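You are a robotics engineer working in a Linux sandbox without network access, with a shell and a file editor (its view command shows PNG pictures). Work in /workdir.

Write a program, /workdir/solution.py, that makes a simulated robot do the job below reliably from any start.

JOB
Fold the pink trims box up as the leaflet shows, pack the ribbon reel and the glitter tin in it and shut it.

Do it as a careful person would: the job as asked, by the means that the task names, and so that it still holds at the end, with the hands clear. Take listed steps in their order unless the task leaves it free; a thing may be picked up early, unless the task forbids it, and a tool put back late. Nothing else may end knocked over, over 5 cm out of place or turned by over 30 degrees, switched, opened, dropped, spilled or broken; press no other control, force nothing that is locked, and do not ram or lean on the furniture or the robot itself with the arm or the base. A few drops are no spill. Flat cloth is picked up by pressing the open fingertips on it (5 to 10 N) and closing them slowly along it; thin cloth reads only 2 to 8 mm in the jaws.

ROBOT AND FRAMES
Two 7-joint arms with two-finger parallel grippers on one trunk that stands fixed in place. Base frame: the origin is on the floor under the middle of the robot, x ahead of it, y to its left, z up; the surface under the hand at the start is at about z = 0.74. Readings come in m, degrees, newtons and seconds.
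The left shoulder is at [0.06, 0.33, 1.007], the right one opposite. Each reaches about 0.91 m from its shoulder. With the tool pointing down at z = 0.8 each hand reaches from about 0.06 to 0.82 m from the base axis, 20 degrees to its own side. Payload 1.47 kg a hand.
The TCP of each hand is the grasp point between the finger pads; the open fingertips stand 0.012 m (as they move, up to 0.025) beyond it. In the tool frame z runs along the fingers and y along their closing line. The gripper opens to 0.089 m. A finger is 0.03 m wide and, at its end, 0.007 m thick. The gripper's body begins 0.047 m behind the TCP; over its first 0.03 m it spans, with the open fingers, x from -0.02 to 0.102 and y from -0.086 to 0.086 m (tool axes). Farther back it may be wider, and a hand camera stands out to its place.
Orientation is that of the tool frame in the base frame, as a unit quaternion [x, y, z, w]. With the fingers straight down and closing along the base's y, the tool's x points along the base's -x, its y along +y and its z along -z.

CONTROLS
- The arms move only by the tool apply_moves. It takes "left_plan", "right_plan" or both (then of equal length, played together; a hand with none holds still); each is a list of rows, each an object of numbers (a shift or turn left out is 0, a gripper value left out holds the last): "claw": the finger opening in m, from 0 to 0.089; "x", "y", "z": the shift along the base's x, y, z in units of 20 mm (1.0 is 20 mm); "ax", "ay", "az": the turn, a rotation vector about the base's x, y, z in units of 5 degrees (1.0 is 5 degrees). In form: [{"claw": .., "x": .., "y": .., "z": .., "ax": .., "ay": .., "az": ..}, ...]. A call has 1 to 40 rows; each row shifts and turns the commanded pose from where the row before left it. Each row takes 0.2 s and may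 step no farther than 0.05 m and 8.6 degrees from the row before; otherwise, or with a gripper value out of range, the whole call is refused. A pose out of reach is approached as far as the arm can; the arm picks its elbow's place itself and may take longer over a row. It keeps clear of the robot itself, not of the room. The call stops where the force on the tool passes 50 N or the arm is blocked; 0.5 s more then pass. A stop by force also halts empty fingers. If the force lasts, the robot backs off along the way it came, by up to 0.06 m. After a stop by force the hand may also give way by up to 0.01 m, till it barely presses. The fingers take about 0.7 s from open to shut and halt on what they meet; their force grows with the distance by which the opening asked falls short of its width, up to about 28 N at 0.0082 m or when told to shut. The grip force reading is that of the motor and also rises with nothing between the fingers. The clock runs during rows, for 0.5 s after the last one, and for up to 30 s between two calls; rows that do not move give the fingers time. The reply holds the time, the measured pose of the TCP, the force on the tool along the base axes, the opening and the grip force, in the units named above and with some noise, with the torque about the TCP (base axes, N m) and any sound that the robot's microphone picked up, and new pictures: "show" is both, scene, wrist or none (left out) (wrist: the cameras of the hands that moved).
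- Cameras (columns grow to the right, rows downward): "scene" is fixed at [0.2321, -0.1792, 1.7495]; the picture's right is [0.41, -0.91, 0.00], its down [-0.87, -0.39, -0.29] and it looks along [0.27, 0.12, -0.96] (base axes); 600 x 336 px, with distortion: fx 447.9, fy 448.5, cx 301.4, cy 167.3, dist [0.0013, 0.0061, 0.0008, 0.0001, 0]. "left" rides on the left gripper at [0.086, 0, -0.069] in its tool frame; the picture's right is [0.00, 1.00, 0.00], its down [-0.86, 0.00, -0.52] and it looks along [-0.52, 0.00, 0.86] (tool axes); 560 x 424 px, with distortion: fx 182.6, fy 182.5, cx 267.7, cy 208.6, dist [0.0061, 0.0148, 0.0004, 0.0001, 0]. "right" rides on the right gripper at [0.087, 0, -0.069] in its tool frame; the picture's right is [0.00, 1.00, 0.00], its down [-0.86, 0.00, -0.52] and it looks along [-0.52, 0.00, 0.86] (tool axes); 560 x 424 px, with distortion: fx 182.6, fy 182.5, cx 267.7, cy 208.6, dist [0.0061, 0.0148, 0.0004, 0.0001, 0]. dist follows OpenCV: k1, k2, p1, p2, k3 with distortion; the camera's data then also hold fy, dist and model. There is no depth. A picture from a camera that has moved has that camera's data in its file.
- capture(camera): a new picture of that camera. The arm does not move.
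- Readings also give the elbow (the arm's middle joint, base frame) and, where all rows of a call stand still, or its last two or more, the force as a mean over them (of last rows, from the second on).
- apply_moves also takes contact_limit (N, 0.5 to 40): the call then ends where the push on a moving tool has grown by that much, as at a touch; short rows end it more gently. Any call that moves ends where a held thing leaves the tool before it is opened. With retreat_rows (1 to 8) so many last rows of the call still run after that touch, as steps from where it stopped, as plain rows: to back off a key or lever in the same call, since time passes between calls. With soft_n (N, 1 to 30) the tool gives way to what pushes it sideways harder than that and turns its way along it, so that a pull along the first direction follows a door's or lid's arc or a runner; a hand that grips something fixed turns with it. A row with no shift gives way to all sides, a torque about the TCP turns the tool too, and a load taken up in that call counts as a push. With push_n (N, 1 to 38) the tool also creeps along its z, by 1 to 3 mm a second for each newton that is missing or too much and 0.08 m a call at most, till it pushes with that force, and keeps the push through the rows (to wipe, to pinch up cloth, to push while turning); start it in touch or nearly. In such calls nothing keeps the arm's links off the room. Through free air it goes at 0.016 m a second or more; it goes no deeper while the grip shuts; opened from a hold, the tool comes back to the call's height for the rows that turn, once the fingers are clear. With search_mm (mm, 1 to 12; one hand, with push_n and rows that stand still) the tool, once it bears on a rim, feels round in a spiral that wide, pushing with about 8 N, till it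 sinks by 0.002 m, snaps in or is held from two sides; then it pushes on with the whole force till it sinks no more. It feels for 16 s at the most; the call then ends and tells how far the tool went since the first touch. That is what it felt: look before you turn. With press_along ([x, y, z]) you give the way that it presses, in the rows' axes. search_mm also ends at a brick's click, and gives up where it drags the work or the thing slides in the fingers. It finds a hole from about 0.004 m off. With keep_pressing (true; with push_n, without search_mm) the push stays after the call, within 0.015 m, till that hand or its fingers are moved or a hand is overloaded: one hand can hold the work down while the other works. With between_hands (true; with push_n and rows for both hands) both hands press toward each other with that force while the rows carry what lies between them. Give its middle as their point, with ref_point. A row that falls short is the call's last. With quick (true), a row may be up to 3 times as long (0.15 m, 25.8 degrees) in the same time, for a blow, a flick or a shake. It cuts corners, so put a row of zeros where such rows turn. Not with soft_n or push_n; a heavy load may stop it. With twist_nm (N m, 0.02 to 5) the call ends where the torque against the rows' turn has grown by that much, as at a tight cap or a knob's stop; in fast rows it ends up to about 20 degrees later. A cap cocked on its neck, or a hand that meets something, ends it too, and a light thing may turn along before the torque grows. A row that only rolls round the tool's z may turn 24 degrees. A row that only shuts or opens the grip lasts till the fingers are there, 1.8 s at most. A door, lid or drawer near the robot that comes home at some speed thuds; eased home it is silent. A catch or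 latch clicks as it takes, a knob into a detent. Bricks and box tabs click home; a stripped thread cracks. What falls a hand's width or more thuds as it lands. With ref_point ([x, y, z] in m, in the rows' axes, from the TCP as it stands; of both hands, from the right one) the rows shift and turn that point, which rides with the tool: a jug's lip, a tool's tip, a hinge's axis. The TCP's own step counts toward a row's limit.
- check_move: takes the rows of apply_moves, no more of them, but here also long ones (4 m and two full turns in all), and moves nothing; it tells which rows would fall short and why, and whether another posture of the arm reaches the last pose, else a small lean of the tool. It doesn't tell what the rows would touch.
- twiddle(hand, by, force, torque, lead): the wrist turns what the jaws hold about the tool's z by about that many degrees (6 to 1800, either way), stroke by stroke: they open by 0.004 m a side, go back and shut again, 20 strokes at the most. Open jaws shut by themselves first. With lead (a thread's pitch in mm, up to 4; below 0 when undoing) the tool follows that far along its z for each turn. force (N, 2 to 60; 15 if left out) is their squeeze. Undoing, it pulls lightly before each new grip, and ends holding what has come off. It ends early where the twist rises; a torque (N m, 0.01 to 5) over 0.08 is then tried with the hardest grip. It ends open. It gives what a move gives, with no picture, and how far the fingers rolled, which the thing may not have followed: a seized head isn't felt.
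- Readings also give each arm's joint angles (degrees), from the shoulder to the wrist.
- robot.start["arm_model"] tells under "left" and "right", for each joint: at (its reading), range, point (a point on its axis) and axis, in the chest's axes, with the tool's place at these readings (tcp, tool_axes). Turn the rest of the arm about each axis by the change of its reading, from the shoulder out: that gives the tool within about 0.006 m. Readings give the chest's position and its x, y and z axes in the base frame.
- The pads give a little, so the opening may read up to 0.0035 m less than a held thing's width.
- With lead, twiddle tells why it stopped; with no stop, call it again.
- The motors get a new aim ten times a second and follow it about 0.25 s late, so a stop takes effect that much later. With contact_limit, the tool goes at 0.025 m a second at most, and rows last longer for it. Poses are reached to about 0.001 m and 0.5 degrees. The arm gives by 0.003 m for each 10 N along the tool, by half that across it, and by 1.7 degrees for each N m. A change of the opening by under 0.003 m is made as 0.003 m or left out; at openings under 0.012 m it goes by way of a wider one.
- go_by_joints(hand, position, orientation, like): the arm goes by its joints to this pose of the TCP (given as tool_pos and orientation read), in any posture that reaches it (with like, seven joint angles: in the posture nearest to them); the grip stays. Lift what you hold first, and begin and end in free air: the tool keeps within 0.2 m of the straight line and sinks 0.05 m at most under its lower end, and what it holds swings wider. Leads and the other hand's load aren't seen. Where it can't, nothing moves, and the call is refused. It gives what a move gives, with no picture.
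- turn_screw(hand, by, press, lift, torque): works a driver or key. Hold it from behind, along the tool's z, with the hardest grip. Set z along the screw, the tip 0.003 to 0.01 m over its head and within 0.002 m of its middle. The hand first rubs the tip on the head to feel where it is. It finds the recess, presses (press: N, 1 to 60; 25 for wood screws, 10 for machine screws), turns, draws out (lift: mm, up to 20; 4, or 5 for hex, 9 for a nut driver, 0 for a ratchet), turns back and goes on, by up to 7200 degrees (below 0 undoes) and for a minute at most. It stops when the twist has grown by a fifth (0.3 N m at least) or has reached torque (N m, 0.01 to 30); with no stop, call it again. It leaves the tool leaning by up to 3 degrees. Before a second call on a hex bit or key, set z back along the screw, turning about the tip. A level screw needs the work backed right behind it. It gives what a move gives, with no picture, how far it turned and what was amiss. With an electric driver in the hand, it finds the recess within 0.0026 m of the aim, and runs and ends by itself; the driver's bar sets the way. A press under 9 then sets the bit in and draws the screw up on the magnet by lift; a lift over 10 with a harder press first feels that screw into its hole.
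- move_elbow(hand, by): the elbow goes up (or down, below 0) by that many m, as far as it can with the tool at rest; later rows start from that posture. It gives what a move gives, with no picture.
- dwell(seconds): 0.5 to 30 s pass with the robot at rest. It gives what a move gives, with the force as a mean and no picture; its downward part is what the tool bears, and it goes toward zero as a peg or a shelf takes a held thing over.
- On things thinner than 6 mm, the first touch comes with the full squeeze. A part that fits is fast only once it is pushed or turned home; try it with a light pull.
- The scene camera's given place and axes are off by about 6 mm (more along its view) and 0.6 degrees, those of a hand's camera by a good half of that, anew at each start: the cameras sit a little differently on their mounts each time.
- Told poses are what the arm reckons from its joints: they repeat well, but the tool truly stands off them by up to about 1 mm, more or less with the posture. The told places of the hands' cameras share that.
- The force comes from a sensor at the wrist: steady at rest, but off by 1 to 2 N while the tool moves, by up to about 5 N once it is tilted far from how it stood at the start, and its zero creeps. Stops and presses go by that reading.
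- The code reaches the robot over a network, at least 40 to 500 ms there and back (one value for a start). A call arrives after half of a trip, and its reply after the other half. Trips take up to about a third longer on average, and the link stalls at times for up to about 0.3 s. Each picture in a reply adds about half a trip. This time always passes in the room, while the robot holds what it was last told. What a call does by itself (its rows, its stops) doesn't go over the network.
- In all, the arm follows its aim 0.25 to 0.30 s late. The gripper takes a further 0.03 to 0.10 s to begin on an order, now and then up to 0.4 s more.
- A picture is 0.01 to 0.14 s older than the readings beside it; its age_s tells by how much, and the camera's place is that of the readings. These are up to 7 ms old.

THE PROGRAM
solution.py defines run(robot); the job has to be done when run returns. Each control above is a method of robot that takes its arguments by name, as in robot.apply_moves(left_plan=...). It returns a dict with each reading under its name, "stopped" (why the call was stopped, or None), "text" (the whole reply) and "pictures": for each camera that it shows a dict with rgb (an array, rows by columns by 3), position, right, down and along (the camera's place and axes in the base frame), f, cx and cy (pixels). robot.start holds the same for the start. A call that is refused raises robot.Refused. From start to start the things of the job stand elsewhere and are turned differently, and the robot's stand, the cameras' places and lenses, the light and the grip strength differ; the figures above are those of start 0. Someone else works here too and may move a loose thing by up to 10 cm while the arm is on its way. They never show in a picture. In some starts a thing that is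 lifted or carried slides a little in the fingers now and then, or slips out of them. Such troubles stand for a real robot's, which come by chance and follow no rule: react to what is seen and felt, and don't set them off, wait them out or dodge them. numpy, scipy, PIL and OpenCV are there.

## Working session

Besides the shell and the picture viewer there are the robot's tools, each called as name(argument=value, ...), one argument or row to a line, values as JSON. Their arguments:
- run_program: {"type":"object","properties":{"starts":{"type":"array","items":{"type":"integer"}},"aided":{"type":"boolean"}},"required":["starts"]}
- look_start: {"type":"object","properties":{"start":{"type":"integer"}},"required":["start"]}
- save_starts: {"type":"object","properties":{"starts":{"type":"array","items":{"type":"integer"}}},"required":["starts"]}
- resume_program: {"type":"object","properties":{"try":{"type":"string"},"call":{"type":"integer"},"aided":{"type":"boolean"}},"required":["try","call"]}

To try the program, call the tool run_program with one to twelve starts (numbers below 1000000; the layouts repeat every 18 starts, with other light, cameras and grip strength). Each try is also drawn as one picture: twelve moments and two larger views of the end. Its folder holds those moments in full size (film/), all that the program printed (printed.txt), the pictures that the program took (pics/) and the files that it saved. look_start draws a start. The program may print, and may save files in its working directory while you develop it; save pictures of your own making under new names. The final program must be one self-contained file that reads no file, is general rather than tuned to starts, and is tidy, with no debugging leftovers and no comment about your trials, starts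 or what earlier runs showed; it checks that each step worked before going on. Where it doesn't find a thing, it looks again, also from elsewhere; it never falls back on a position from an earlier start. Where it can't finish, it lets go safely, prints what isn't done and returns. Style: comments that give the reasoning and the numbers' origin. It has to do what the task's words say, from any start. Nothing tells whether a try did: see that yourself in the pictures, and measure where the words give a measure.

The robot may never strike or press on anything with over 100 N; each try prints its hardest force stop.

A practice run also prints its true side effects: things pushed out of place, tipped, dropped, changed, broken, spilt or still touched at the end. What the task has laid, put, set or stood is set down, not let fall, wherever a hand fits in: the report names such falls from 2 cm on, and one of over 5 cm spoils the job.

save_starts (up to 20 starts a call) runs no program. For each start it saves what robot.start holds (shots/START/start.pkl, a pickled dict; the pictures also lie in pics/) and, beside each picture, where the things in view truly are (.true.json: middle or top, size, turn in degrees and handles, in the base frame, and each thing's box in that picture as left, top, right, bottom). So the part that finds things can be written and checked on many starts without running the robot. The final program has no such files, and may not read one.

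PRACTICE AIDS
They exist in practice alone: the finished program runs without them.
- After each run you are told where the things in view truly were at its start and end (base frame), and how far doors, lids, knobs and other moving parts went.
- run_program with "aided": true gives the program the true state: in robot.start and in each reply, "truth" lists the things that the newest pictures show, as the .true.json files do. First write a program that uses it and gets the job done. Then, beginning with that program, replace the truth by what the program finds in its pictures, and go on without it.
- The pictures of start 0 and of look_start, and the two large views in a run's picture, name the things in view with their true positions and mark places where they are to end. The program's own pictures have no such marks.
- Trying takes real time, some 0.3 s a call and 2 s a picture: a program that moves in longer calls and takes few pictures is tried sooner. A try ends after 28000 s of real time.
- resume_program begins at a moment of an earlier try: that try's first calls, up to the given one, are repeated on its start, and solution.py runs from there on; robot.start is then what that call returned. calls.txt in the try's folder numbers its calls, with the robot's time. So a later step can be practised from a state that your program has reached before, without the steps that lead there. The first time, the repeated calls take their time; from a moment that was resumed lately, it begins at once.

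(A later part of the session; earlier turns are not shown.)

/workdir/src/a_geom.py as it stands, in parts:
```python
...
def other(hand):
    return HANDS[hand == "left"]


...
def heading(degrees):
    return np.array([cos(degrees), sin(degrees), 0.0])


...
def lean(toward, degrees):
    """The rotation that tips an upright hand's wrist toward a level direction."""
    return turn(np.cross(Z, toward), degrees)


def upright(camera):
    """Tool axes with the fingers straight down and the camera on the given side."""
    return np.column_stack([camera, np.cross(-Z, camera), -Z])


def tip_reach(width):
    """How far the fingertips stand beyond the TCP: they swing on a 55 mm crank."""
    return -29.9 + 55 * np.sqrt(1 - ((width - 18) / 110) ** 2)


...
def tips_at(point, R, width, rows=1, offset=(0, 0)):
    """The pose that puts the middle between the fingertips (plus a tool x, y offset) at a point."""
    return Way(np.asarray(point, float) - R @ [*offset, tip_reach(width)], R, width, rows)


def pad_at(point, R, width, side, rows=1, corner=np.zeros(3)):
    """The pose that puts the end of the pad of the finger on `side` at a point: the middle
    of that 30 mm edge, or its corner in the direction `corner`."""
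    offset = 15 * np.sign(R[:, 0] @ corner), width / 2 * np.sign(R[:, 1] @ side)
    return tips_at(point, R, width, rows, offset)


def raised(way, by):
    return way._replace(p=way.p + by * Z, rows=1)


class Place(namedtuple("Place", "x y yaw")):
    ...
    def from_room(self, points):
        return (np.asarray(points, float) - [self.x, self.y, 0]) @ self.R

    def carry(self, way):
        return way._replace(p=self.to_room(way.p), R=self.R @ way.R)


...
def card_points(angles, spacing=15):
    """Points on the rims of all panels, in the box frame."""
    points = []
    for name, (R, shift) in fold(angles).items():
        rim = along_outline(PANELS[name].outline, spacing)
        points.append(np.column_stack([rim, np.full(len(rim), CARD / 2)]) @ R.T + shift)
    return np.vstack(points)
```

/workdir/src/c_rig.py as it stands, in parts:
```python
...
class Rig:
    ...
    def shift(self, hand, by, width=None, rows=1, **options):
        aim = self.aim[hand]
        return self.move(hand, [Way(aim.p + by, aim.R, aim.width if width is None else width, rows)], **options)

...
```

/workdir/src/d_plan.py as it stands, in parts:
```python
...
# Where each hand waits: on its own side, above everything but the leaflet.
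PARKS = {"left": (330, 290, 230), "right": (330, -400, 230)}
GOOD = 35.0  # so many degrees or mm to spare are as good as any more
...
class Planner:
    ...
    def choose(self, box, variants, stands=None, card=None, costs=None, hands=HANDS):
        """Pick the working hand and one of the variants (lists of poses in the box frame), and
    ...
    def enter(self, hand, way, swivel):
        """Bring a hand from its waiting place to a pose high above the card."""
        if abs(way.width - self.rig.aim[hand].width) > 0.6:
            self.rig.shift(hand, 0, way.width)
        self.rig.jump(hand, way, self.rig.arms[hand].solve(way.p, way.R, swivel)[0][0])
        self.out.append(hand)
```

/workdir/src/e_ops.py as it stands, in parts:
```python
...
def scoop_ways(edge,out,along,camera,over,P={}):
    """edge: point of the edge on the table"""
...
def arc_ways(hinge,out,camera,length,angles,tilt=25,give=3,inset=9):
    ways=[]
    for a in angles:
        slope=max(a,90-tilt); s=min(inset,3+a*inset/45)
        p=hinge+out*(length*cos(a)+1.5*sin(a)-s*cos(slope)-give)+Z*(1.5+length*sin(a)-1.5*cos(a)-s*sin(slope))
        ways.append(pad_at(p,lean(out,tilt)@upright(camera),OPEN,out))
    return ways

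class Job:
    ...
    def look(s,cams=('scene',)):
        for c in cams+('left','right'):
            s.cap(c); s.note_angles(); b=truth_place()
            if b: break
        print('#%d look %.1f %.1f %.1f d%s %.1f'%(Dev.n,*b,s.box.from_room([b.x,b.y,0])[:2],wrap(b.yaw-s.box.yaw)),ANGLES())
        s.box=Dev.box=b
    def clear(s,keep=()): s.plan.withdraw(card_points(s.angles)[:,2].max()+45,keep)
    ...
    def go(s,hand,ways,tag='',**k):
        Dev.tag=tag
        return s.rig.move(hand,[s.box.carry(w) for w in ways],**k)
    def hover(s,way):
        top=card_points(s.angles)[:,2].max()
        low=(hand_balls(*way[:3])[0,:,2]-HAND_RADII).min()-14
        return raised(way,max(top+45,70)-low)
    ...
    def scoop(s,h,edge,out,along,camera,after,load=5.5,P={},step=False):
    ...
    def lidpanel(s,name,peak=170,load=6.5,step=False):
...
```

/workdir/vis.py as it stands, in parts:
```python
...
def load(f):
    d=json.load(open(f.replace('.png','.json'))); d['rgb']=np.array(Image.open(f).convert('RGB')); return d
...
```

```bash
cd /workdir; cat src/e_ops.py
```

```text
from d_plan import *

class Room:
    """truth stand-in"""
    def __init__(s,q):
        s.leaf=Place(q['centre'][0]*1000,q['centre'][1]*1000,q['yaw']+90)
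    def leaflet_gaps(s,balls,radii):
        p=s.leaf.from_room(balls)+[96,0,0]
        up=unit([193,0,265]); t=np.clip(p@up,0,328); y=np.clip(p[...,1],-210,210)
        return (np.linalg.norm(p-t[...,None]*up-y[...,None]*V,axis=-1)-radii).min(1)

PIV={'':(0,0),'left side':(-91.5,0),'right side':(91.5,0),'back wall':(0,71.5),'front wall':(0,-71.5),'inside':(0,2),'lid':(0,124.8),'lid flap':(0,257.8),'wall top':(0,-124.3),'inner wall':(0,-131.5)}
def truth_place():
    A=[];B=[]
    for n,p in PIV.items():
        if n in Dev.new:
            q=Dev.new[n]; c=q.get('pivot') or q.get('centre') or q.get('top')
            if abs(p[1])>100 and c[2]>0.743: continue
            A.append(p); B.append(np.array(c[:2])*1000)
    if len(A)<3: return None
    A=np.array(A)@[1,1j]; B=np.array(B)@[1,1j]
    th=np.angle(((B-B.mean())*(A-A.mean()).conj()).sum()); o=B.mean()-np.exp(1j*th)*A.mean()
    return Place(o.real,o.imag,np.degrees(th))

def scoop_ways(edge,out,along,camera,over,P={}):
    """edge: point of the edge on the table"""
    g=dict(a0=10,a1=22,roll=14,yaw=5,z=0.2); g.update(P)
    sense=np.cross(out,along)@Z
    def at(depth,z,tilt,roll,yaw,corner,rows):
        R=turn(Z,yaw*sense)@lean(out,tilt)@lean(along,roll)@upright(camera)
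        return pad_at(edge-depth*out+15*corner*along+z*Z,R,OPEN,out,rows,corner*along)
    a0,a1,r,y,z=g['a0'],g['a1'],g['roll'],g['yaw'],g['z']
    near=[at(-8,10,a0,-3,-y,-1,1),at(-5,z,a0,-3,-y,-1,3)]
    load=at(over,z,a0,-3,-y,-1,3)
    under=[at(over,z+30*sin(r),a0+3,r,-y,-1,3),at(over+1,z+1.3,a1,r,3,1,2),at(over+2.5,z+4,a1+3,r/2,2,1,2)]
    return near,load,under

def arc_ways(hinge,out,camera,length,angles,tilt=25,give=3,inset=9):
    ways=[]
    for a in angles:
        slope=max(a,90-tilt); s=min(inset,3+a*inset/45)
        p=hinge+out*(length*cos(a)+1.5*sin(a)-s*cos(slope)-give)+Z*(1.5+length*sin(a)-1.5*cos(a)-s*sin(slope))
        ways.append(pad_at(p,lean(out,tilt)@upright(camera),OPEN,out))
    return ways

class Job:
    def __init__(s,robot,n0=0,start=0,angles=None,out=None):
        s.robot=robot; Dev.n=n0
        if 'left_tool_pos' not in robot.start: robot.start.update(robot.dwell(seconds=0.5)); Dev.n+=1
        s.rig=Rig(robot); NOTE(robot.start); s.angles=dict(angles or {}); s.note_angles()
        if n0:
            import json
            for q in json.load(open('/workdir/shots/%d/pics/000_scene.true.json'%start))['things']:
                if 'leaflet' in q['name']: Dev.truth[q['name']]=q
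        s.box=truth_place() or Place(0,0,0)
        if 'trims box leaflet' not in Dev.truth or not truth_place(): s.look()
        s.room=Room(Dev.truth['trims box leaflet']); s.plan=Planner(s.rig,s.room); Dev.box=s.box
        if out is not None: s.plan.out=list(out)
    def cap(s,c):
        r=s.robot.capture(camera=c); Dev.n+=1; NOTE(r)
    def note_angles(s):
        s.angles.update({n:q['now'] for n,q in Dev.new.items() if 'now' in q})
    def look(s,cams=('scene',)):
        for c in cams+('left','right'):
            s.cap(c); s.note_angles(); b=truth_place()
            if b: break
        print('#%d look %.1f %.1f %.1f d%s %.1f'%(Dev.n,*b,s.box.from_room([b.x,b.y,0])[:2],wrap(b.yaw-s.box.yaw)),ANGLES())
        s.box=Dev.box=b
    def clear(s,keep=()): s.plan.withdraw(card_points(s.angles)[:,2].max()+45,keep)
    def card(s): return s.box.to_room(card_points(s.angles))
    def go(s,hand,ways,tag='',**k):
        Dev.tag=tag
        return s.rig.move(hand,[s.box.carry(w) for w in ways],**k)
    def hover(s,way):
        top=card_points(s.angles)[:,2].max()
        low=(hand_balls(*way[:3])[0,:,2]-HAND_RADII).min()-14
        return raised(way,max(top+45,70)-low)
    def setup(s,variants,points=None,sweeps=(),push=None,hands=HANDS,press=22):
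        """push: (variant->point, direction)"""
        variants=[[s.hover(v[0])]+v for v in variants]
        if points is None:
            p=s.plan.choose(s.box,variants,hands=hands)
        else:
            stands=holding_poses(points)
            card=np.vstack([card_points({**s.angles,**a}) for a in ({},*sweeps)]); card=card[card[:,2]>12]
            tips=np.array([w.p+w.R[:,2]*tip_reach(0) for w in stands])
            costs=None
            if push: costs=lambda i:0.1*np.abs(np.cross(tips-push[0][i],push[1])[:,2])
            p=s.plan.choose(s.box,variants,stands,card,costs,hands)
        print('plan',p.worker,'var',p.variant,'sw',p.swivel,p.stand_swivel,'score %.0f'%p.score,'' if p.stand is None else 'stand %s z%s x%s'%(p.stand.p+p.stand.R[:,2]*25,(p.stand.R[:,2]*100).round(),(p.stand.R[:,0]*100).round()))
        if p.worker is None: raise GiveUp('no plan')
        w,h=p.worker,other(p.worker)
        s.clear()
        if p.stand is not None:
            s.plan.enter(h,s.box.carry(s.hover(p.stand)),p.stand_swivel)
            s.hold(h,p.stand,press,None if not push else push[1])
        s.plan.enter(w,s.box.carry(variants[p.variant][0]),p.swivel)
        s.look()
        return w,p.variant
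    def hold(s,h,stand,press,push=None):
        s.go(h,[raised(stand,12),raised(stand,2.5)._replace(rows=2)])
        f0=s.rig.force(h); k=dict(push_n=press,keep_pressing=True,press_along=DOWN)
        s.rig.shift(h,0,rows=4,**k)
        d=(s.rig.force(h)-f0)*[1,1,0]
        if push is not None: d=d-2*s.box.R@push
        Dev.tag='hold'; s.rig.shift(h,d/2,rows=3,**k)
    def scoop(s,h,edge,out,along,camera,after,load=5.5,P={},step=False):
        near,_,_=scoop_ways(edge,out,along,camera,0,P)
        s.go(h,near); f0=s.rig.force(h); over=1.5+load/1.6
        for i in range(3):
            _,ld,under=scoop_ways(edge,out,along,camera,over,P)
            s.go(h,[ld],'load'); f=(s.rig.force(h)-f0)@s.box.R@out
            if f>load-1.2: break
            over+=(load-f)/1.6
        if step:
            for w in under+after: s.go(h,[w],show='wrist')
        else: s.go(h,under+after,'scoop',show='wrist')
    def side(s,sg,hands=HANDS,step=False):
        out=sg*U; name=named(sg)+' side'; V_=[]; D=[]
        for t,c in product((V,-V),(V,-V)):
            hinge=SIDE_HINGE*out+25*t; edge=SIDE_EDGE*out+25*t
            near,ld,under=scoop_ways(edge,out,t,c,5)
            V_.append(near[1:]+under[:2]+arc_ways(hinge,out,c,53.5,[50,90,130])); D.append((hinge,edge,t,c))
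        h,i=s.setup(V_,[(u*sg,v,3) for u in (-30,0) for v in (-45,-20,20,45)],[{name:a} for a in (90,130)],([d[1] for d in D],-out),hands)
        hinge,edge,t,c=D[i]
        s.scoop(h,edge,out,t,c,arc_ways(hinge,out,c,53.5,[16,24,32,40,50]),step=step)
        s.note_angles()
        s.go(h,arc_ways(hinge,out,c,53.5,np.linspace(60,130,7)),'fold',show='wrist')
        back=arc_ways(hinge,out,c,53.5,[110,90,70,50])
        s.go(h,back+[raised(back[-1],60)]); s.look()
        return s.angles.get(name,0)>50
    def drag(s,sg,goal):
        out=sg*U; a=s.angles[named(sg)+' side']; V_=[]
        for c in (V,-V):
            R=lean(out,12)@upright(c)
            V_.append([tips_at([(SIDE_HINGE+8)*sg,0,24],R,45),tips_at([(SIDE_HINGE+4)*sg,0,20],R,0,4)])
        ends=[[Way(s.box.from_room(goal.to_room(w.p)),s.box.R.T@goal.R@w.R,w.width) for w in v] for v in V_]
        p=s.plan.choose(s.box,[[s.hover(v[0])]+v+e for v,e in zip(V_,ends)])
        h=p.worker; v=V_[p.variant]; print('drag',h,p.score)
        s.clear(); s.plan.enter(h,s.box.carry(s.hover(v[0])),p.swivel); s.look()
        s.go(h,[v[0],v[1]],'pinch'); s.box=Dev.box=goal
        s.go(h,[raised(v[1],0.5)],'drag',step=15,swing=2)
        s.go(h,[v[0]._replace(rows=3),s.hover(v[0])]); s.look()
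    def ear(s,sg,e,hands=HANDS,step=False):
        out=sg*U; name='%s %s ear'%(named(sg),'back' if e>0 else 'front'); V_=[]
        path=[(150,112),(110,112),(82,110),(64,98),(60,84)]+([(50,60),(52,38),(64,24),(74,22)] if e>0 else [])
        for c in (V,-V):
            V_.append([tips_at([u*sg,v*e,30],upright(c),0,2) for u,v in path])
        sw=[{named(sg)+' side':a,name:b} for a in (68,95) for b in ((0,45,90,130,165) if e>0 else (0,45,90))]
        h,i=s.setup(V_,[(u*sg,v*e,3) for u in (-45,-15) for v in (-40,-10,20)],sw,([np.array([0,100*e,0])]*2,-out*0.5),hands,press=15)
        v=V_[i]
        if step:
            for w in v: s.go(h,[w],show='wrist')
        else:
            s.go(h,v,'ear',show='wrist')
        back=v[-2:3:-1] if e>0 else [v[3],v[2]]
        s.go(h,back+[raised(back[-1],80)]); s.look()
    def wall(s,step=False):
        out=-V; V_=[]; D=[]
        for t,c in product((U,-U),(U,-U)):
            hinge=WALL_HINGE*out; edge=FRONT_EDGE*out
            near,ld,under=scoop_ways(edge,out,t,c,5)
            V_.append(near[1:]+under[:2]+arc_ways(hinge,out,c,111,[50,90])); D.append((hinge,edge,t,c))
        h,i=s.setup(V_,[(u,v,3) for u in (-20,0,20) for v in (30,50)],[{'front wall':90},{'front wall':90,'inner wall':90}],([d[1] for d in D],-out))
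        hinge,edge,t,c=D[i]
        s.scoop(h,edge,out,t,c,arc_ways(hinge,out,c,111,[8,12,16,22,30],give=2),load=4)
        s.go(h,arc_ways(hinge,out,c,109,[45,60,75,90],give=1),show='wrist')
        back=arc_ways(hinge,out,c,109,[75,60,45,30],give=-3)
        s.go(h,back+[raised(back[-1],70)]); s.look()

    def pinch_setup(s,variants,vs=(0,20),toward=V,leans=(20,32,44),sweeps=(),sides=(1,-1),hands=HANDS):
        variants=[[s.hover(v[0])]+v for v in variants]; best=None
        for sg in sides:
            stands=[tips_at([SIDE_HINGE*sg,v,22],lean(toward,t)@upright(c),0) for v in vs for t in leans for c in (V,-V)]
            ang={**s.angles,named(sg)+' side':90}
            card=np.vstack([card_points({**ang,**a}) for a in ({},*sweeps)]); card=card[(card[:,2]>12)&((np.abs(card[:,0]-SIDE_HINGE*sg)>5)|(np.abs(card[:,1])>66))]
            p=s.plan.choose(s.box,variants,stands,card,None,hands)
            if best is None or p.score>best.score: best=p
        p=best
        print('plan',p.worker,'var',p.variant,'sw',p.swivel,p.stand_swivel,'score %.0f'%p.score,'stand %s z%s x%s'%(p.stand.p+p.stand.R[:,2]*25,(p.stand.R[:,2]*100).round(),(p.stand.R[:,0]*100).round()))
        w,h=p.worker,other(p.worker)
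        s.clear()
        tip=p.stand.p+p.stand.R[:,2]*tip_reach(0); op=tips_at(tip,p.stand.R,66)
        s.plan.enter(h,s.box.carry(s.hover(op)),p.stand_swivel); s.look()
        s.go(h,[op]); s.go(h,[tips_at(tip,op.R,w_) for w_ in (54,42,30,18)]+[p.stand._replace(rows=3)],'pinch')
        s.plan.enter(w,s.box.carry(variants[p.variant][0]),p.swivel)
        s.look()
        return w,p.variant
    def roll(s,step=False):
        V_=[]; D=[]
        for c in (V,-V):
            V_.append(roll_ways(c,40)[::2]); D.append(c)
        h,i=s.pinch_setup(V_,sweeps=[{'front wall':90},{'front wall':90,'inner wall':90}]); c=D[i]
        W=roll_ways(c,s.angles['front wall'])
        s.go(h,W[:2])
        for w in W[2:]:
            if not s.go(h,[w],show='wrist',contact_limit=15): return
        s.go(h,[w._replace(p=w.p+15*V,rows=3)],show='wrist'); s.go(h,[w._replace(p=w.p+15*V+80*Z)],show='both')

    def tray(s,goal):
        V_=[[tips_at([0,-68,22],upright(c),40),tips_at([0,-68,22],upright(c),9,3)._replace(width=0)] for c in (U,-U)]
        ends=[[Way(s.box.from_room(goal.to_room(w.p)),s.box.R.T@goal.R@w.R,w.width) for w in v] for v in V_]
        p=s.plan.choose(s.box,[[s.hover(v[0])]+v+e for v,e in zip(V_,ends)])
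        h=p.worker; v=V_[p.variant]; print('tray',h,p.score)
        s.clear(); s.plan.enter(h,s.box.carry(s.hover(v[0])),p.swivel); s.look()
        s.go(h,[v[0],v[1],v[1]],'pinch'); s.box=Dev.box=goal
        s.go(h,[raised(v[1],0.5)],'drag',step=15,swing=2)
        s.go(h,[v[0]._replace(rows=3),s.hover(v[0])]); s.look()
    def lidpanel(s,name,peak=170,load=6.5,step=False):
        out=PANELS[name].out; V_=[]; D=[]; t0=np.cross(Z,out)
        if name=='lid flap': L=44.2; hinges=[FLAP_HINGE*V]; pts=[(u,v,3) for u in (-25,0,25) for v in (150,175)]
        else: L=45; hinges=[WING_HINGE*out+208*V]; pts=[(u*out[0],v,3) for u in (-55,-25) for v in (160,190,220)]
        for hinge,t,c in product(hinges,(t0,-t0),(t0,-t0)):
            edge=hinge+L*out
            near,ld,under=scoop_ways(edge,out,t,c,5)
            V_.append(near[1:]+under[:2]+arc_ways(hinge,out,c,L,[50,90,130])+crease_ways(hinge,out,c,L,peak)[-1:]); D.append((hinge,edge,t,c))
        h,i=s.setup(V_,pts,[{name:a} for a in (90,130,170)],([d[1] for d in D],-out),press=25)
        hinge,edge,t,c=D[i]
        s.scoop(h,edge,out,t,c,arc_ways(hinge,out,c,L,[18,26,34,42,50]),load=load,step=step)
        s.go(h,arc_ways(hinge,out,c,L,np.linspace(60,125,7)),'fold',show='wrist')
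        s.note_angles()
        if peak>130:
            for w in [[shut_at(hinge,out,c,L,125,20,w_) for w_ in np.linspace(80,0,9)]]+[crease_ways(hinge,out,c,L,peak)]: s.go(h,w,show='wrist')
            s.go(h,[shut_at(hinge,out,c,L,a,10,0) for a in (130,100,70)]+[raised(shut_at(hinge,out,c,L,60,10,0),60)])
        else:
            back=arc_ways(hinge,out,c,L,[110,90,70,50]); s.go(h,back+[raised(back[-1],60)])
        s.look()
        return s.angles.get(name,0)>50

def shut_at(hinge,out,c,L,a,tilt,w,rows=1):
    r=L-9
    return pad_at(hinge+out*(r*cos(a)+1.5*sin(a))+Z*(1.5+r*sin(a)-1.5*cos(a)),lean(out,tilt)@upright(c),w,out,rows)
def crease_ways(hinge,out,c,L,peak):
    return [shut_at(hinge,out,c,L,a,t,0,2) for a,t in zip(np.linspace(135,peak+4,4),(15,10,5,5))]

def roll_ways(c,a0,u=0):
    out=-V; W=[]
    def tip(v,z,tilt,edge,rows=2):
        R=lean(out,tilt)@upright(c)
        return tips_at([u,v,z],R,0,rows,(15*edge*np.sign(R[1,0]),0))
    def flap(b,r): return -71.5+7.2*sin(min(90,0.8*b))+r*sin(b)-1.5*cos(b), 54.3+7.2*cos(min(90,0.8*b))+r*cos(b)+1.5*sin(b)
    W.append(tip(-71.5-111*cos(a0)-8,111*sin(a0)-16,20,1))
    for a in (60,75,90): W.append(tip(-71.5-98*cos(a)-1.5,98*sin(a)-3,20*(a<90)+10*(a==90),1))
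    for b in (25,50): W.append(tip(*flap(b,40),5,1))
    W.append(tip(-15,76,0,1))
    for b,t in ((90,0),(105,0),(120,0),(135,-3),(150,-6),(165,-8),(175,-8),(180,-8)): W.append(tip(*flap(b,40),t,-1))
    for d in (2,4,6): W.append(W[-1]._replace(p=W[-1].p-2*V))
    return W
```

```bash
cd /workdir; ls runs | tail -3; tail -30 runs/045_start0/printed.txt; tail -15 runs/045_start0/calls.txt | cut -c1-260; cat shots/0/pics/000_scene.true.json | head -c 3000
```

```text
043_start0
044_start0
045_start0
  File "<frozen runpy>", line 88, in _run_code
  File "solution.py", line 5, in run
    if not j.lidpanel('left lid wing'): return
           ~~~~~~~~~~^^^^^^^^^^^^^^^^^
  File "/workdir/src/e_ops.py", line 217, in lidpanel
    h,i=s.setup(V_,pts,[{name:a} for a in (90,130,170)],([d[1] for d in D],-out),press=25)
        ~~~~~~~^^^^^^^^^^^^^^^^^^^^^^^^^^^^^^^^^^^^^^^^^^^^^^^^^^^^^^^^^^^^^^^^^^^^^^^^^^^
  File "/workdir/src/e_ops.py", line 95, in setup
    s.plan.enter(h,s.box.carry(s.hover(p.stand)),p.stand_swivel)
    ~~~~~~~~~~~~^^^^^^^^^^^^^^^^^^^^^^^^^^^^^^^^^^^^^^^^^^^^^^^^
  File "/workdir/src/d_plan.py", line 121, in enter
    self.rig.jump(hand, way, self.rig.arms[hand].solve(way.p, way.R, swivel)[0][0])
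    ~~~~~~~~~~~~~^^^^^^^^^^^^^^^^^^^^^^^^^^^^^^^^^^^^^^^^^^^^^^^^^^^^^^^^^^^^^^^^^^
  File "/workdir/src/c_rig.py", line 71, in jump
    self.reading = self.robot.go_by_joints(
                   ~~~~~~~~~~~~~~~~~~~~~~~^
        hand=hand, position=[float(v) for v in (way.p + TABLE * Z) / 1000],
        ^^^^^^^^^^^^^^^^^^^^^^^^^^^^^^^^^^^^^^^^^^^^^^^^^^^^^^^^^^^^^^^^^^^
        orientation=[float(v) for v in Rotation.from_matrix(way.R).as_quat()],
        ^^^^^^^^^^^^^^^^^^^^^^^^^^^^^^^^^^^^^^^^^^^^^^^^^^^^^^^^^^^^^^^^^^^^^^
        like=[float(v) for v in joints])
        ^^^^^^^^^^^^^^^^^^^^^^^^^^^^^^^^
           ~~~~~~~~~~~~^^
Refused: it found no way there; nothing moved
191 354.1 s apply_moves
192 355.5 s apply_moves
193 356.9 s apply_moves
194 358.2 s apply_moves
195 362.2 s go_by_joints
196 364.5 s go_by_joints
197 366.0 s apply_moves
198 369.8 s go_by_joints
199 370.1 s capture
200 373.7 s apply_moves
201 376.3 s apply_moves
202 378.7 s apply_moves
203 379.0 s capture
204 385.5 s go_by_joints
205 386.9 s apply_moves
{"time_s": 0.0, "things": [{"name": "pink trims box", "centre": [0.537, -0.191, 0.741], "size": [0.183, 0.143, 0.003], "yaw": 168.0, "tilt": 0, "foot_top_z": [0.74, 0.743], "box": [310, 135, 405, 231]}, {"name": "ribbon reel", "centre": [0.443, 0.145, 0.755], "size": [0.052, 0.052, 0.018], "yaw": -130.0, "tilt": 0, "foot_top_z": [0.746, 0.764], "box": [197, 146, 222, 170]}, {"name": "pink trims box inside", "top": [0.536, -0.193, 0.743], "size": [0.156, 0.106], "yaw": 168.0}, {"name": "glitter tin", "centre": [0.512, 0.087, 0.754], "size": [0.048, 0.048, 0.017], "yaw": -130.0, "tilt": 0, "foot_top_z": [0.746, 0.763], "box": [234, 131, 255, 153]}, {"name": "pink trims box left lid wing", "centre": [0.6, -0.404, 0.741], "handles": [[0.613, -0.42, 0.741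]], "moves": "turns", "axis": [-0.21, -0.98, 0.0], "pivot": [0.581, -0.397, 0.741], "now": 0.0, "shut_open": [90.0, 0.0], "box": [426, 180, 473, 207]}, {"name": "pink trims box lid", "centre": [0.496, -0.378, 0.741], "moves": "turns", "axis": [-0.98, 0.21, 0.0], "pivot": [0.51, -0.313, 0.741], "now": 0.0, "shut_open": [90.0, 0.0], "box": [382, 183, 471, 281]}, {"name": "pink trims box back wall", "centre": [0.516, -0.287, 0.741], "moves": "turns", "axis": [-0.98, 0.21, 0.0], "pivot": [0.521, -0.261, 0.741], "now": -0.0, "shut_open": [90.0, 0.0], "box": [361, 169, 425, 246]}, {"name": "pink trims box left back ear", "centre": [0.631, -0.312, 0.741], "handles": [[0.616, -0.332, 0.741]], "moves": "turns", "axis": [-0.98, 0.21, 0.0], "pivot": [0.638, -0.283, 0.741], "now": 0.0, "shut_open": [90.0, 0.0], "box": [405, 151, 435, 181]}, {"name": "pink trims box lid flap", "centre": [0.477, -0.465, 0.741], "handles": [[0.474, -0.479, 0.741]], "moves": "turns", "axis": [-0.98, 0.21, 0.0], "pivot": [0.482, -0.443, 0.741], "now": 0.0, "shut_open": [90.0, 0.0], "box": [434, 220, 487, 287]}, {"name": "pink trims box right lid wing", "centre": [0.391, -0.359, 0.741], "handles": [[0.371, -0.367, 0.741]], "moves": "turns", "axis": [0.21, 0.98, 0.0], "pivot": [0.411, -0.36, 0.741], "now": 0.0, "shut_open": [90.0, 0.0], "box": [383, 246, 431, 291]}, {"name": "pink trims box left side", "centre": [0.652, -0.217, 0.741], "moves": "turns", "axis": [-0.21, -0.98, 0.0], "pivot": [0.626, -0.211, 0.741], "now": -0.0, "shut_open": [90.0, 0.0], "box": [356, 118, 416, 167]}, {"name": "ribbon board", "centre": [0.477, 0.116, 0.743], "size": [0.09, 0.18, 0.006], "yaw": -130.0, "tilt": 0, "foot_top_z": [0.74, 0.746], "box": [186, 121, 270, 184]}, {"name": "pink trims box right back ear", "centre": [0.4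, -0.262, 0.741], "handles": [[0.4, -0.285, 0.741]], "moves": "turns", "axis": [-0.98, 0.21, 0.0], "pivot": [0.406, -0.233, 0.741], "now": 0.0, "shut_open": [90.0, 0.0], "box": [348, 232, 381, 262]}, {"name": "pink trims box right side", "centre": [0.421, -0.166, 0.741], "moves": "turns", "axis": [0.21, 0.98, 0.0], "pivot": [0.447, -0.172, 0.741], "now": -0.0, "shut_open": [90.0, 0.0], "box": [297, 195, 360, 250]}, {"name": "trims box 
```

```bash
cd /workdir; sed -i 's/PARKS = {"left": (330, 290, 230), "right": (330, -400, 230)}/PARKS = {"left": (300, 350, 230), "right": (240, -560, 230)}/' src/d_plan.py
cat > solution.py <<'E'
import sys,os; sys.path.insert(0,'/workdir/src')
from e_ops import *
def run(robot):
    j=Job(robot,203,out=('right','left'),angles={'left front ear':90,'right front ear':90})
    if not j.lidpanel('left lid wing'): return
    if not j.lidpanel('right lid wing'): return
    j.lidpanel('lid flap',load=8)
E
```

```text
(no output)
```

resume_program(
  try="045_start0",
  call=203,
  aided=true,
)

```text
start 0: the program ran to its end; ended at 502 s after 55 calls; force stops 0; side effects: trims box lid is still touched; picture: runs/046_start0/film.png
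truly, at the start (base frame, m): pink trims box middle [0.537, -0.191, 0.741], turned 168.0 degrees; ribbon reel middle [0.443, 0.145, 0.755], turned -130.0 degrees; pink trims box inside top [0.536, -0.193, 0.743], turned 168.0 degrees; glitter tin middle [0.512, 0.087, 0.754], turned -130.0 degrees; pink trims box left lid wing middle [0.6, -0.404, 0.741], turned to 0.0 degrees (shut 90.0, open 0.0); pink trims box lid middle [0.496, -0.378, 0.741], turned to 0.0 degrees (shut 90.0, open 0.0); pink trims box back wall middle [0.516, -0.287, 0.741], turned to -0.0 degrees (shut 90.0, open 0.0); pink trims box left back ear middle [0.631, -0.312, 0.741], turned to 0.0 degrees (shut 90.0, open 0.0); pink trims box lid flap middle [0.477, -0.465, 0.741], turned to 0.0 degrees (shut 90.0, open 0.0); pink trims box right lid wing middle [0.391, -0.359, 0.741], turned to 0.0 degrees (shut 90.0, open 0.0); pink trims box left side middle [0.652, -0.217, 0.741], turned to -0.0 degrees (shut 90.0, open 0.0); ribbon board middle [0.477, 0.116, 0.743], turned -130.0 degrees; pink trims box right back ear middle [0.4, -0.262, 0.741], turned to 0.0 degrees (shut 90.0, open 0.0); pink trims box right side middle [0.421, -0.166, 0.741], turned to -0.0 degrees (shut 90.0, open 0.0); trims box leaflet middle [0.807, -0.179, 0.873], turned -92.0 degrees; pink trims box right front ear middle [0.442, -0.071, 0.741], turned to -0.0 degrees (shut 90.0, open 0.0)
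truly, at the end (base frame, m): pink trims box middle [0.452, -0.092, 0.742], turned -180.0 degrees; ribbon reel middle [0.443, 0.145, 0.755], turned -130.0 degrees; pink trims box inside top [0.452, -0.093, 0.743], turned -180.0 degrees; glitter tin middle [0.512, 0.087, 0.754], turned -130.0 degrees; pink trims box lid middle [0.454, -0.283, 0.741], turned to 0.1 degrees (shut 90.0, open 0.0); pink trims box back wall middle [0.453, -0.19, 0.741], turned to -0.1 degrees (shut 90.0, open 0.0); pink trims box right lid wing middle [0.365, -0.287, 0.761], turned to 83.2 degrees (shut 90.0, open 0.0); pink trims box right back ear middle [0.39, -0.162, 0.769], turned to 87.1 degrees (shut 90.0, open 0.0); pink trims box lid flap middle [0.454, -0.349, 0.764], turned to 89.8 degrees (shut 90.0, open 0.0); pink trims box left back ear middle [0.516, -0.162, 0.769], turned to 84.7 degrees (shut 90.0, open 0.0); pink trims box left lid wing middle [0.543, -0.286, 0.761], turned to 83.7 degrees (shut 90.0, open 0.0); pink trims box right side middle [0.36, -0.092, 0.768], turned to 88.7 degrees (shut 90.0, open 0.0); pink trims box left side middle [0.545, -0.091, 0.768], turned to 88.7 degrees (shut 90.0, open 0.0); pink trims box inner wall middle [0.452, -0.027, 0.769], turned to 98.2 degrees (shut 90.0, open 0.0); pink trims box right front ear middle [0.389, -0.024, 0.769], turned to 89.6 degrees (shut 90.0, open 0.0); pink trims box wall top middle [0.452, -0.023, 0.795], turned to 80.9 degrees (shut 90.0, open 0.0)
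truly, parts that move: pink trims box left lid wing turns from 90 (shut) to 0 (open) degrees: 0 at the start, 0 to 171.6 on the way, 83.7 at the end; pink trims box lid turns from 90 (shut) to 0 (open) degrees: 0 at the start, 0 to 0.3 on the way, 0.1 at the end; pink trims box back wall turns from 90 (shut) to 0 (open) degrees: -0 at the start, -0.2 to -0 on the way, -0.1 at the end; pink trims box left back ear turns from 90 (shut) to 0 (open) degrees: 0 at the start, 0 to 84.8 on the way, 84.7 at the end; pink trims box lid flap turns from 90 (shut) to 0 (open) degrees: 0 at the start, 0 to 172 on the way, 89.8 at the end; pink trims box right lid wing turns from 90 (shut) to 0 (open) degrees: 0 at the start, 0 to 162.3 on the way, 83.2 at the end; pink trims box left side turns from 90 (shut) to 0 (open) degrees: -0 at the start, -0 to 88.8 on the way, 88.7 at the end; pink trims box right back ear turns from 90 (shut) to 0 (open) degrees: 0 at the start, 0 to 87.2 on the way, 87.1 at the end
=172 LS=89 RBE=87 RFE=90 RLW=1 RS=89 WT=81 :: stopped in row 8 (right hand): the held thing left the tool; the commanded pose is now the measured one
#221 look 449.8 -95.1 -179.3 d[ 2.5 -0.2] 0.3 IW=98 LBE=85 LLW=88 LS=89 RBE=87 RFE=90 RLW=1 RS=89
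plan left var 2 sw 0 0 score 19 stand [-51.  206.7  10.7] z[ 26. -46. -85.] x[  7.  89. -46.]
#228 hold r tip[-53.5 207.6   9.5] e[-3.7  0.5  0. ] F[-0.1 -0.7 22.9] w0
#231 look 449.3 -90.3 -179.6 d[ 0.4 -4.9] -0.3 IW=98 LBE=85 LLW=84 LS=89 RBE=87 RFE=90 RLW=1 RS=89 WT=81
#233 load l tip[ 87.4 204.2   8.6] e[ 3.1 -0.1 -0. ] F[ 4.4 -0.6  1. ] w89
#234 load l tip[ 87.2 204.3   8.5] e[ 4.3  0.  -0.1] F[ 5.6 -1.2  1.5] w89
#235 scoop l tip[ 73.2 208.3  44.9] e[ 3.2  0.3 -0.6] F[ 4.2  1.2 -0.9] w89 FW=90 IW=98 LBE=85 LLW=84 LS=89 RBE=87 RLW=46 RS=89 WT=81
#236 fold l tip[ 25.2 208.1  52.1] e[0.9 0.1 1.5] F[2.3 1.4 1.4] w89 FW=90 IW=98 LBE=85 LLW=84 LS=89 RBE=87 RLW=121 RS=89 WT=81
#237  l tip[ 65.1 208.   37.1] e[-2.4 -0.2  5.7] F[ 0.7 -1.8  6.3] w5 FW=90 IW=98 LBE=85 LLW=84 LS=89 RBE=87 RLW=116 RS=89 WT=81
#238  l tip[ 52.2 207.3  13.6] e[ 0.8 -0.7  6.9] F[0.3 0.3 1.9] w0 FW=90 IW=98 LBE=85 LLW=84 LS=89 RBE=87 RLW=162 RS=89 WT=81 :: stopped in row 7 (left hand): the held thing left the tool; the commanded pose is now the measured one
#240 look 451.8 -89.6 -180.0 d[-2.6 -0.7] -0.3 FW=90 IW=98 LBE=85 LLW=84 LS=89 RBE=87 RLW=83 RS=89 WT=81
plan right var 0 sw -35 0 score 24 stand [ 13.4 146.8  13.3] z[-69.   0. -72.] x[-62. -50.  60.]
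#247 hold l tip[ 11.2 149.1  11.1] e[-2.1  2.3 -0.1] F[ 1.7 -3.2 22.7] w0
#250 look 452.8 -92.3 -179.8 d[-1.   2.8] 0.2 FW=90 IW=98 LBE=85 LLW=84 LS=89 RBE=87 RLW=83 RS=89 WT=81
#252 load r tip[ -3.5 259.8   9.5] e[0.2 6.4 0.8] F[ 1.2 11.1  2.5] w89
#253 scoop r tip[  0.  242.9  45.8] e[0.  2.7 0.8] F[-0.2  4.7  0.3] w89 IW=98 LBE=85 LLW=84 LS=89 LF=50 RBE=87 RFE=90 RLW=83 RS=89 WT=81
#254 fold r tip[  0.3 197.   50.1] e[0.2 1.4 0.1] F[1.  3.  1.3] w89 IW=98 LBE=85 LLW=84 LS=89 LF=125 RBE=87 RFE=90 RLW=83 RS=89 WT=81
#255  r tip[  0.6 239.4  31.6] e[0.5 0.6 0.5] F[0.9 2.2 1.6] w0 IW=98 LBE=85 LLW=84 LS=89 LF=128 RBE=87 RFE=90 RLW=83 RS=89 WT=81 :: stopped in row 9 (right hand): the held thing left the tool; the commanded pose is now the measured one
#256  r tip[ -0.6 223.5   7.9] e[-0.6  0.5  1.3] F[0.3 1.3 4.1] w0 IW=98 LBE=85 LLW=84 LS=89 LF=172 RBE=87 RFE=90 RLW=83 RS=89 WT=81
#258 look 452.3 -91.4 -179.6 d[ 0.5 -0.9] 0.1 IW=98 LBE=85 LLW=84 LS=89 LF=90 RBE=87 RFE=90 RLW=83 RS=89 WT=81
```

View /workdir/runs/046_start0/film.png

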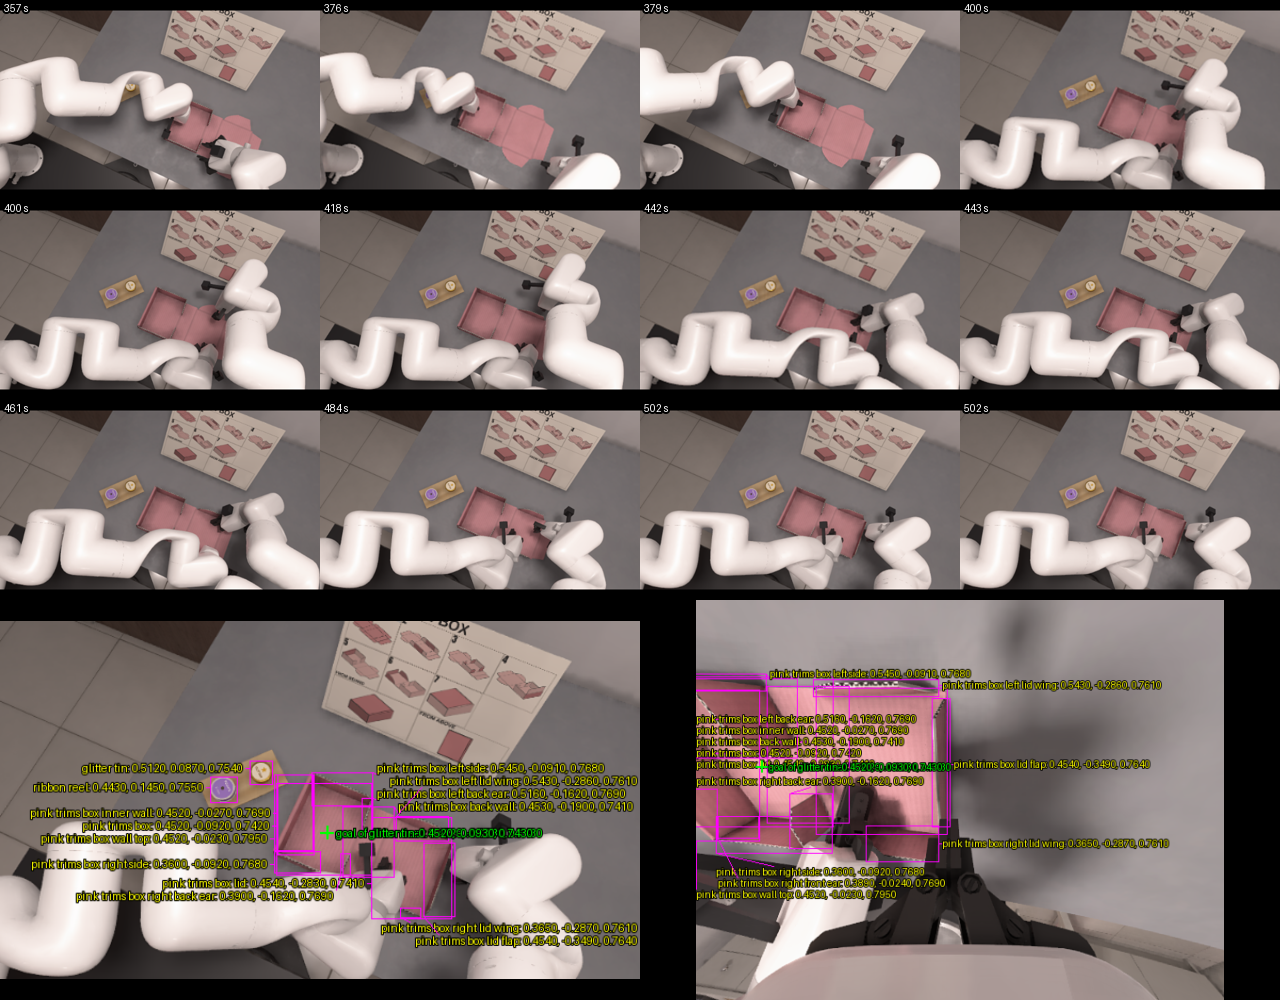

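```bash
cd /workdir; head -20 runs/046_start0/printed.txt | cut -c1-250; tail -3 runs/046_start0/calls.txt; ls shots/0/pics start0/pics
```

```text
plan right var 0 sw 0 0 score 31 stand [ 44.6 209.5   8.7] z[-53.   0. -85.] x[ 42.  87. -26.]
#210 hold l tip[ 43.3 213.9   6. ] e[-0.6  3.9 -0.2] F[ 1.2 -1.5 21.5] w0
#213 look 452.3 -95.3 -179.6 d[-1.4  4. ] 0.1 IW=98 LBE=85 LS=89 RBE=87 RFE=90 RLW=1 RS=89
#215 load r tip[-89.  205.4   9.6] e[-4.6  1.1  0.9] F[-8.7  0.3 -0.3] w89
#216 scoop r tip[-76.6 208.9  50.1] e[-6.4  0.8  4.6] F[-9.9 -0.5  4.4] w89 IW=98 LBE=85 LLW=42 LS=89 RBE=87 RFE=90 RLW=1 RS=89 WT=81
#217 fold r tip[-24.3 208.7  51. ] e[-0.1  0.8  0.4] F[-1.1 -0.7  2.7] w89 IW=98 LBE=85 LLW=126 LS=89 RBE=87 RFE=90 RLW=1 RS=89 WT=81
#218  r tip[-68.1 208.3  39. ] e[-0.6  0.2  7.6] F[ 4.8  0.4 17.4] w5 IW=98 LBE=85 LLW=114 LS=89 RBE=87 RFE=90 RLW=1 RS=89 WT=81
#219  r tip[-51.8 208.    8.3] e[-0.4 -0.1  1.6] F[-0.8 -1.   2.5] w0 IW=98 LBE=85 LLW=172 LS=89 RBE=87 RFE=90 RLW=1 RS=89 WT=81 :: stopped in row 8 (right hand): the held thing left the tool; the commanded pose is now the measured one
#221 look 449.8 -95.1 -179.3 d[ 2.5 -0.2] 0.3 IW=98 LBE=85 LLW=88 LS=89 RBE=87 RFE=90 RLW=1 RS=89
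plan left var 2 sw 0 0 score 19 stand [-51.  206.7  10.7] z[ 26. -46. -85.] x[  7.  89. -46.]
#228 hold r tip[-53.5 207.6   9.5] e[-3.7  0.5  0. ] F[-0.1 -0.7 22.9] w0
#231 look 449.3 -90.3 -179.6 d[ 0.4 -4.9] -0.3 IW=98 LBE=85 LLW=84 LS=89 RBE=87 RFE=90 RLW=1 RS=89 WT=81
#233 load l tip[ 87.4 204.2   8.6] e[ 3.1 -0.1 -0. ] F[ 4.4 -0.6  1. ] w89
#234 load l tip[ 87.2 204.3   8.5] e[ 4.3  0.  -0.1] F[ 5.6 -1.2  1.5] w89
#235 scoop l tip[ 73.2 208.3  44.9] e[ 3.2  0.3 -0.6] F[ 4.2  1.2 -0.9] w89 FW=90 IW=98 LBE=85 LLW=84 LS=89 RBE=87 RLW=46 RS=89 WT=81
#236 fold l tip[ 25.2 208.1  52.1] e[0.9 0.1 1.5] F[2.3 1.4 1.4] w89 FW=90 IW=98 LBE=85 LLW=84 LS=89 RBE=87 RLW=121 RS=89 WT=81
#237  l tip[ 65.1 208.   37.1] e[-2.4 -0.2  5.7] F[ 0.7 -1.8  6.3] w5 FW=90 IW=98 LBE=85 LLW=84 LS=89 RBE=87 RLW=116 RS=89 WT=81
#238  l tip[ 52.2 207.3  13.6] e[ 0.8 -0.7  6.9] F[0.3 0.3 1.9] w0 FW=90 IW=98 LBE=85 LLW=84 LS=89 RBE=87 RLW=162 RS=89 WT=81 :: stopped in row 7 (left hand): the held thing left the tool; the commanded pose is now the measured one
#240 look 451.8 -89.6 -180.0 d[-2.6 -0.7] -0.3 FW=90 IW=98 LBE=85 LLW=84 LS=89 RBE=87 RLW=83 RS=89 WT=81
plan right var 0 sw -35 0 score 24 stand [ 13.4 146.8  13.3] z[-69.   0. -72.] x[-62. -50.  60.]
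256 499.0 s apply_moves
257 501.7 s apply_moves
258 502.1 s capture
shots/0/pics:
000_left.json
000_left.png
000_left.true.json
000_right.json
000_right.png
000_right.true.json
000_scene.json
000_scene.png
000_scene.true.json

start0/pics:
000_left.json
000_left.png
000_right.json
000_right.png
000_scene.json
000_scene.png
```

```bash
cd /workdir
python3 - <<'E'
s=open('src/e_ops.py').read()
add='''
    def pack(s,name,u):
        q=Dev.truth[name]; c=np.array([*q['centre'][:2],0])*1000; d=q['size'][0]*1000; V_=[]
        for cam in range(0,360,45):
            R=upright(heading(cam)); a=tips_at(s.box.from_room(c)+9*Z,R,d); b=tips_at([u,2,6.5],R,d)
            V_.append([s.hover(a),a,s.hover(b),b])
        V_=V_[::2]
        p=s.plan.choose(s.box,V_); h=p.worker; v=V_[p.variant]; print('pack',h,p.score,p.variant)
        s.clear(); s.plan.enter(h,s.box.carry(v[0]._replace(width=76)),p.swivel)
        s.go(h,[v[1]._replace(width=76),v[1]._replace(width=d-9,rows=1)],'grip')
        s.go(h,[w._replace(width=d-9) for w in (v[0],v[2],raised(v[3],6))],'carry')
        s.go(h,[raised(v[3],-3)._replace(width=d-9)],'set',contact_limit=3)
        s.rig.shift(h,0,d+12); s.go(h,[v[2]._replace(width=d+12)],'up',show='wrist')
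    def wall_setup(s,variants,sweeps):
        variants=[[s.hover(v[0])]+v for v in variants]
        stands=[tips_at([u*sg,-68,24],lean(sg*U,t)@upright(c),0) for sg in (1,-1) for u in (30,55) for t in (20,32,44) for c in (U,-U)]
        card=np.vstack([card_points({**s.angles,**a}) for a in ({},*sweeps)]); card=card[card[:,2]>62]
        p=s.plan.choose(s.box,variants,stands,card)
        print('plan',p.worker,'var',p.variant,'sw',p.swivel,p.stand_swivel,'score %.0f'%p.score,'stand %s z%s x%s'%(p.stand.p+p.stand.R[:,2]*25,(p.stand.R[:,2]*100).round(),(p.stand.R[:,0]*100).round()))
        w,h=p.worker,other(p.worker)
        s.clear()
        tip=p.stand.p+p.stand.R[:,2]*tip_reach(0); op=tips_at(tip,p.stand.R,36)
        s.plan.enter(h,s.box.carry(s.hover(op)),p.stand_swivel); s.look()
        s.go(h,[op,tips_at(tip,op.R,9)._replace(width=0)],'pinch')
        s.plan.enter(w,s.box.carry(variants[p.variant][0]),p.swivel)
        s.look()
        return w,p.variant
    def lid1(s):
        V_=[];D=[]
        for t,c in product((U,-U),(U,-U)):
            near,ld,under=scoop_ways(259.3*V,V,t,c,5)
            V_.append(near[1:]+under[:2]+arc_ways(71.5*V,V,c,186,[30,60,90])+lid_ways(c,[30,50])); D.append((t,c))
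        h,i=s.wall_setup(V_,[{'back wall':90,'lid':a} for a in (0,25,50)]); t,c=D[i]
        s.scoop(h,259.3*V,V,t,c,arc_ways(71.5*V,V,c,187,[5,8,11,15,20],give=2),load=4)
        for a in ([30,40,50],[60,70],[80,90]): s.go(h,arc_ways(71.5*V,V,c,185,a,give=1,inset=14),show='wrist')
        for a in (15,30,40,50): s.go(h,lid_ways(c,[a]),show='wrist')
        s.look()
        return h,c

def lid_ways(c,angles,r=119,w=OPEN):
    return [pad_at([0,71.5-r*sin(a)+1.5*cos(a),54.8+r*cos(a)+1.5*sin(a)],lean(V,max(-10,10-a*0.5))@upright(c),w,V) for a in angles]

def shut_at('''
s=s.replace('\ndef shut_at(',add,1)
open('src/e_ops.py','w').write(s)
E
cat > solution.py <<'E'
import sys,os,json; sys.path.insert(0,'/workdir/src')
from e_ops import *
def run(robot):
    j=Job(robot,258,out=('left','right'),angles={'left front ear':90,'right front ear':90,'front wall':90,'wall top':81})
    for q in json.load(open('/workdir/shots/0/pics/000_scene.true.json'))['things']:
        if q['name'] in('ribbon reel','glitter tin'): Dev.truth[q['name']]=q
    j.pack('ribbon reel',36); j.pack('glitter tin',-36)
    j.lid1()
E
```

```text
(no output)
```

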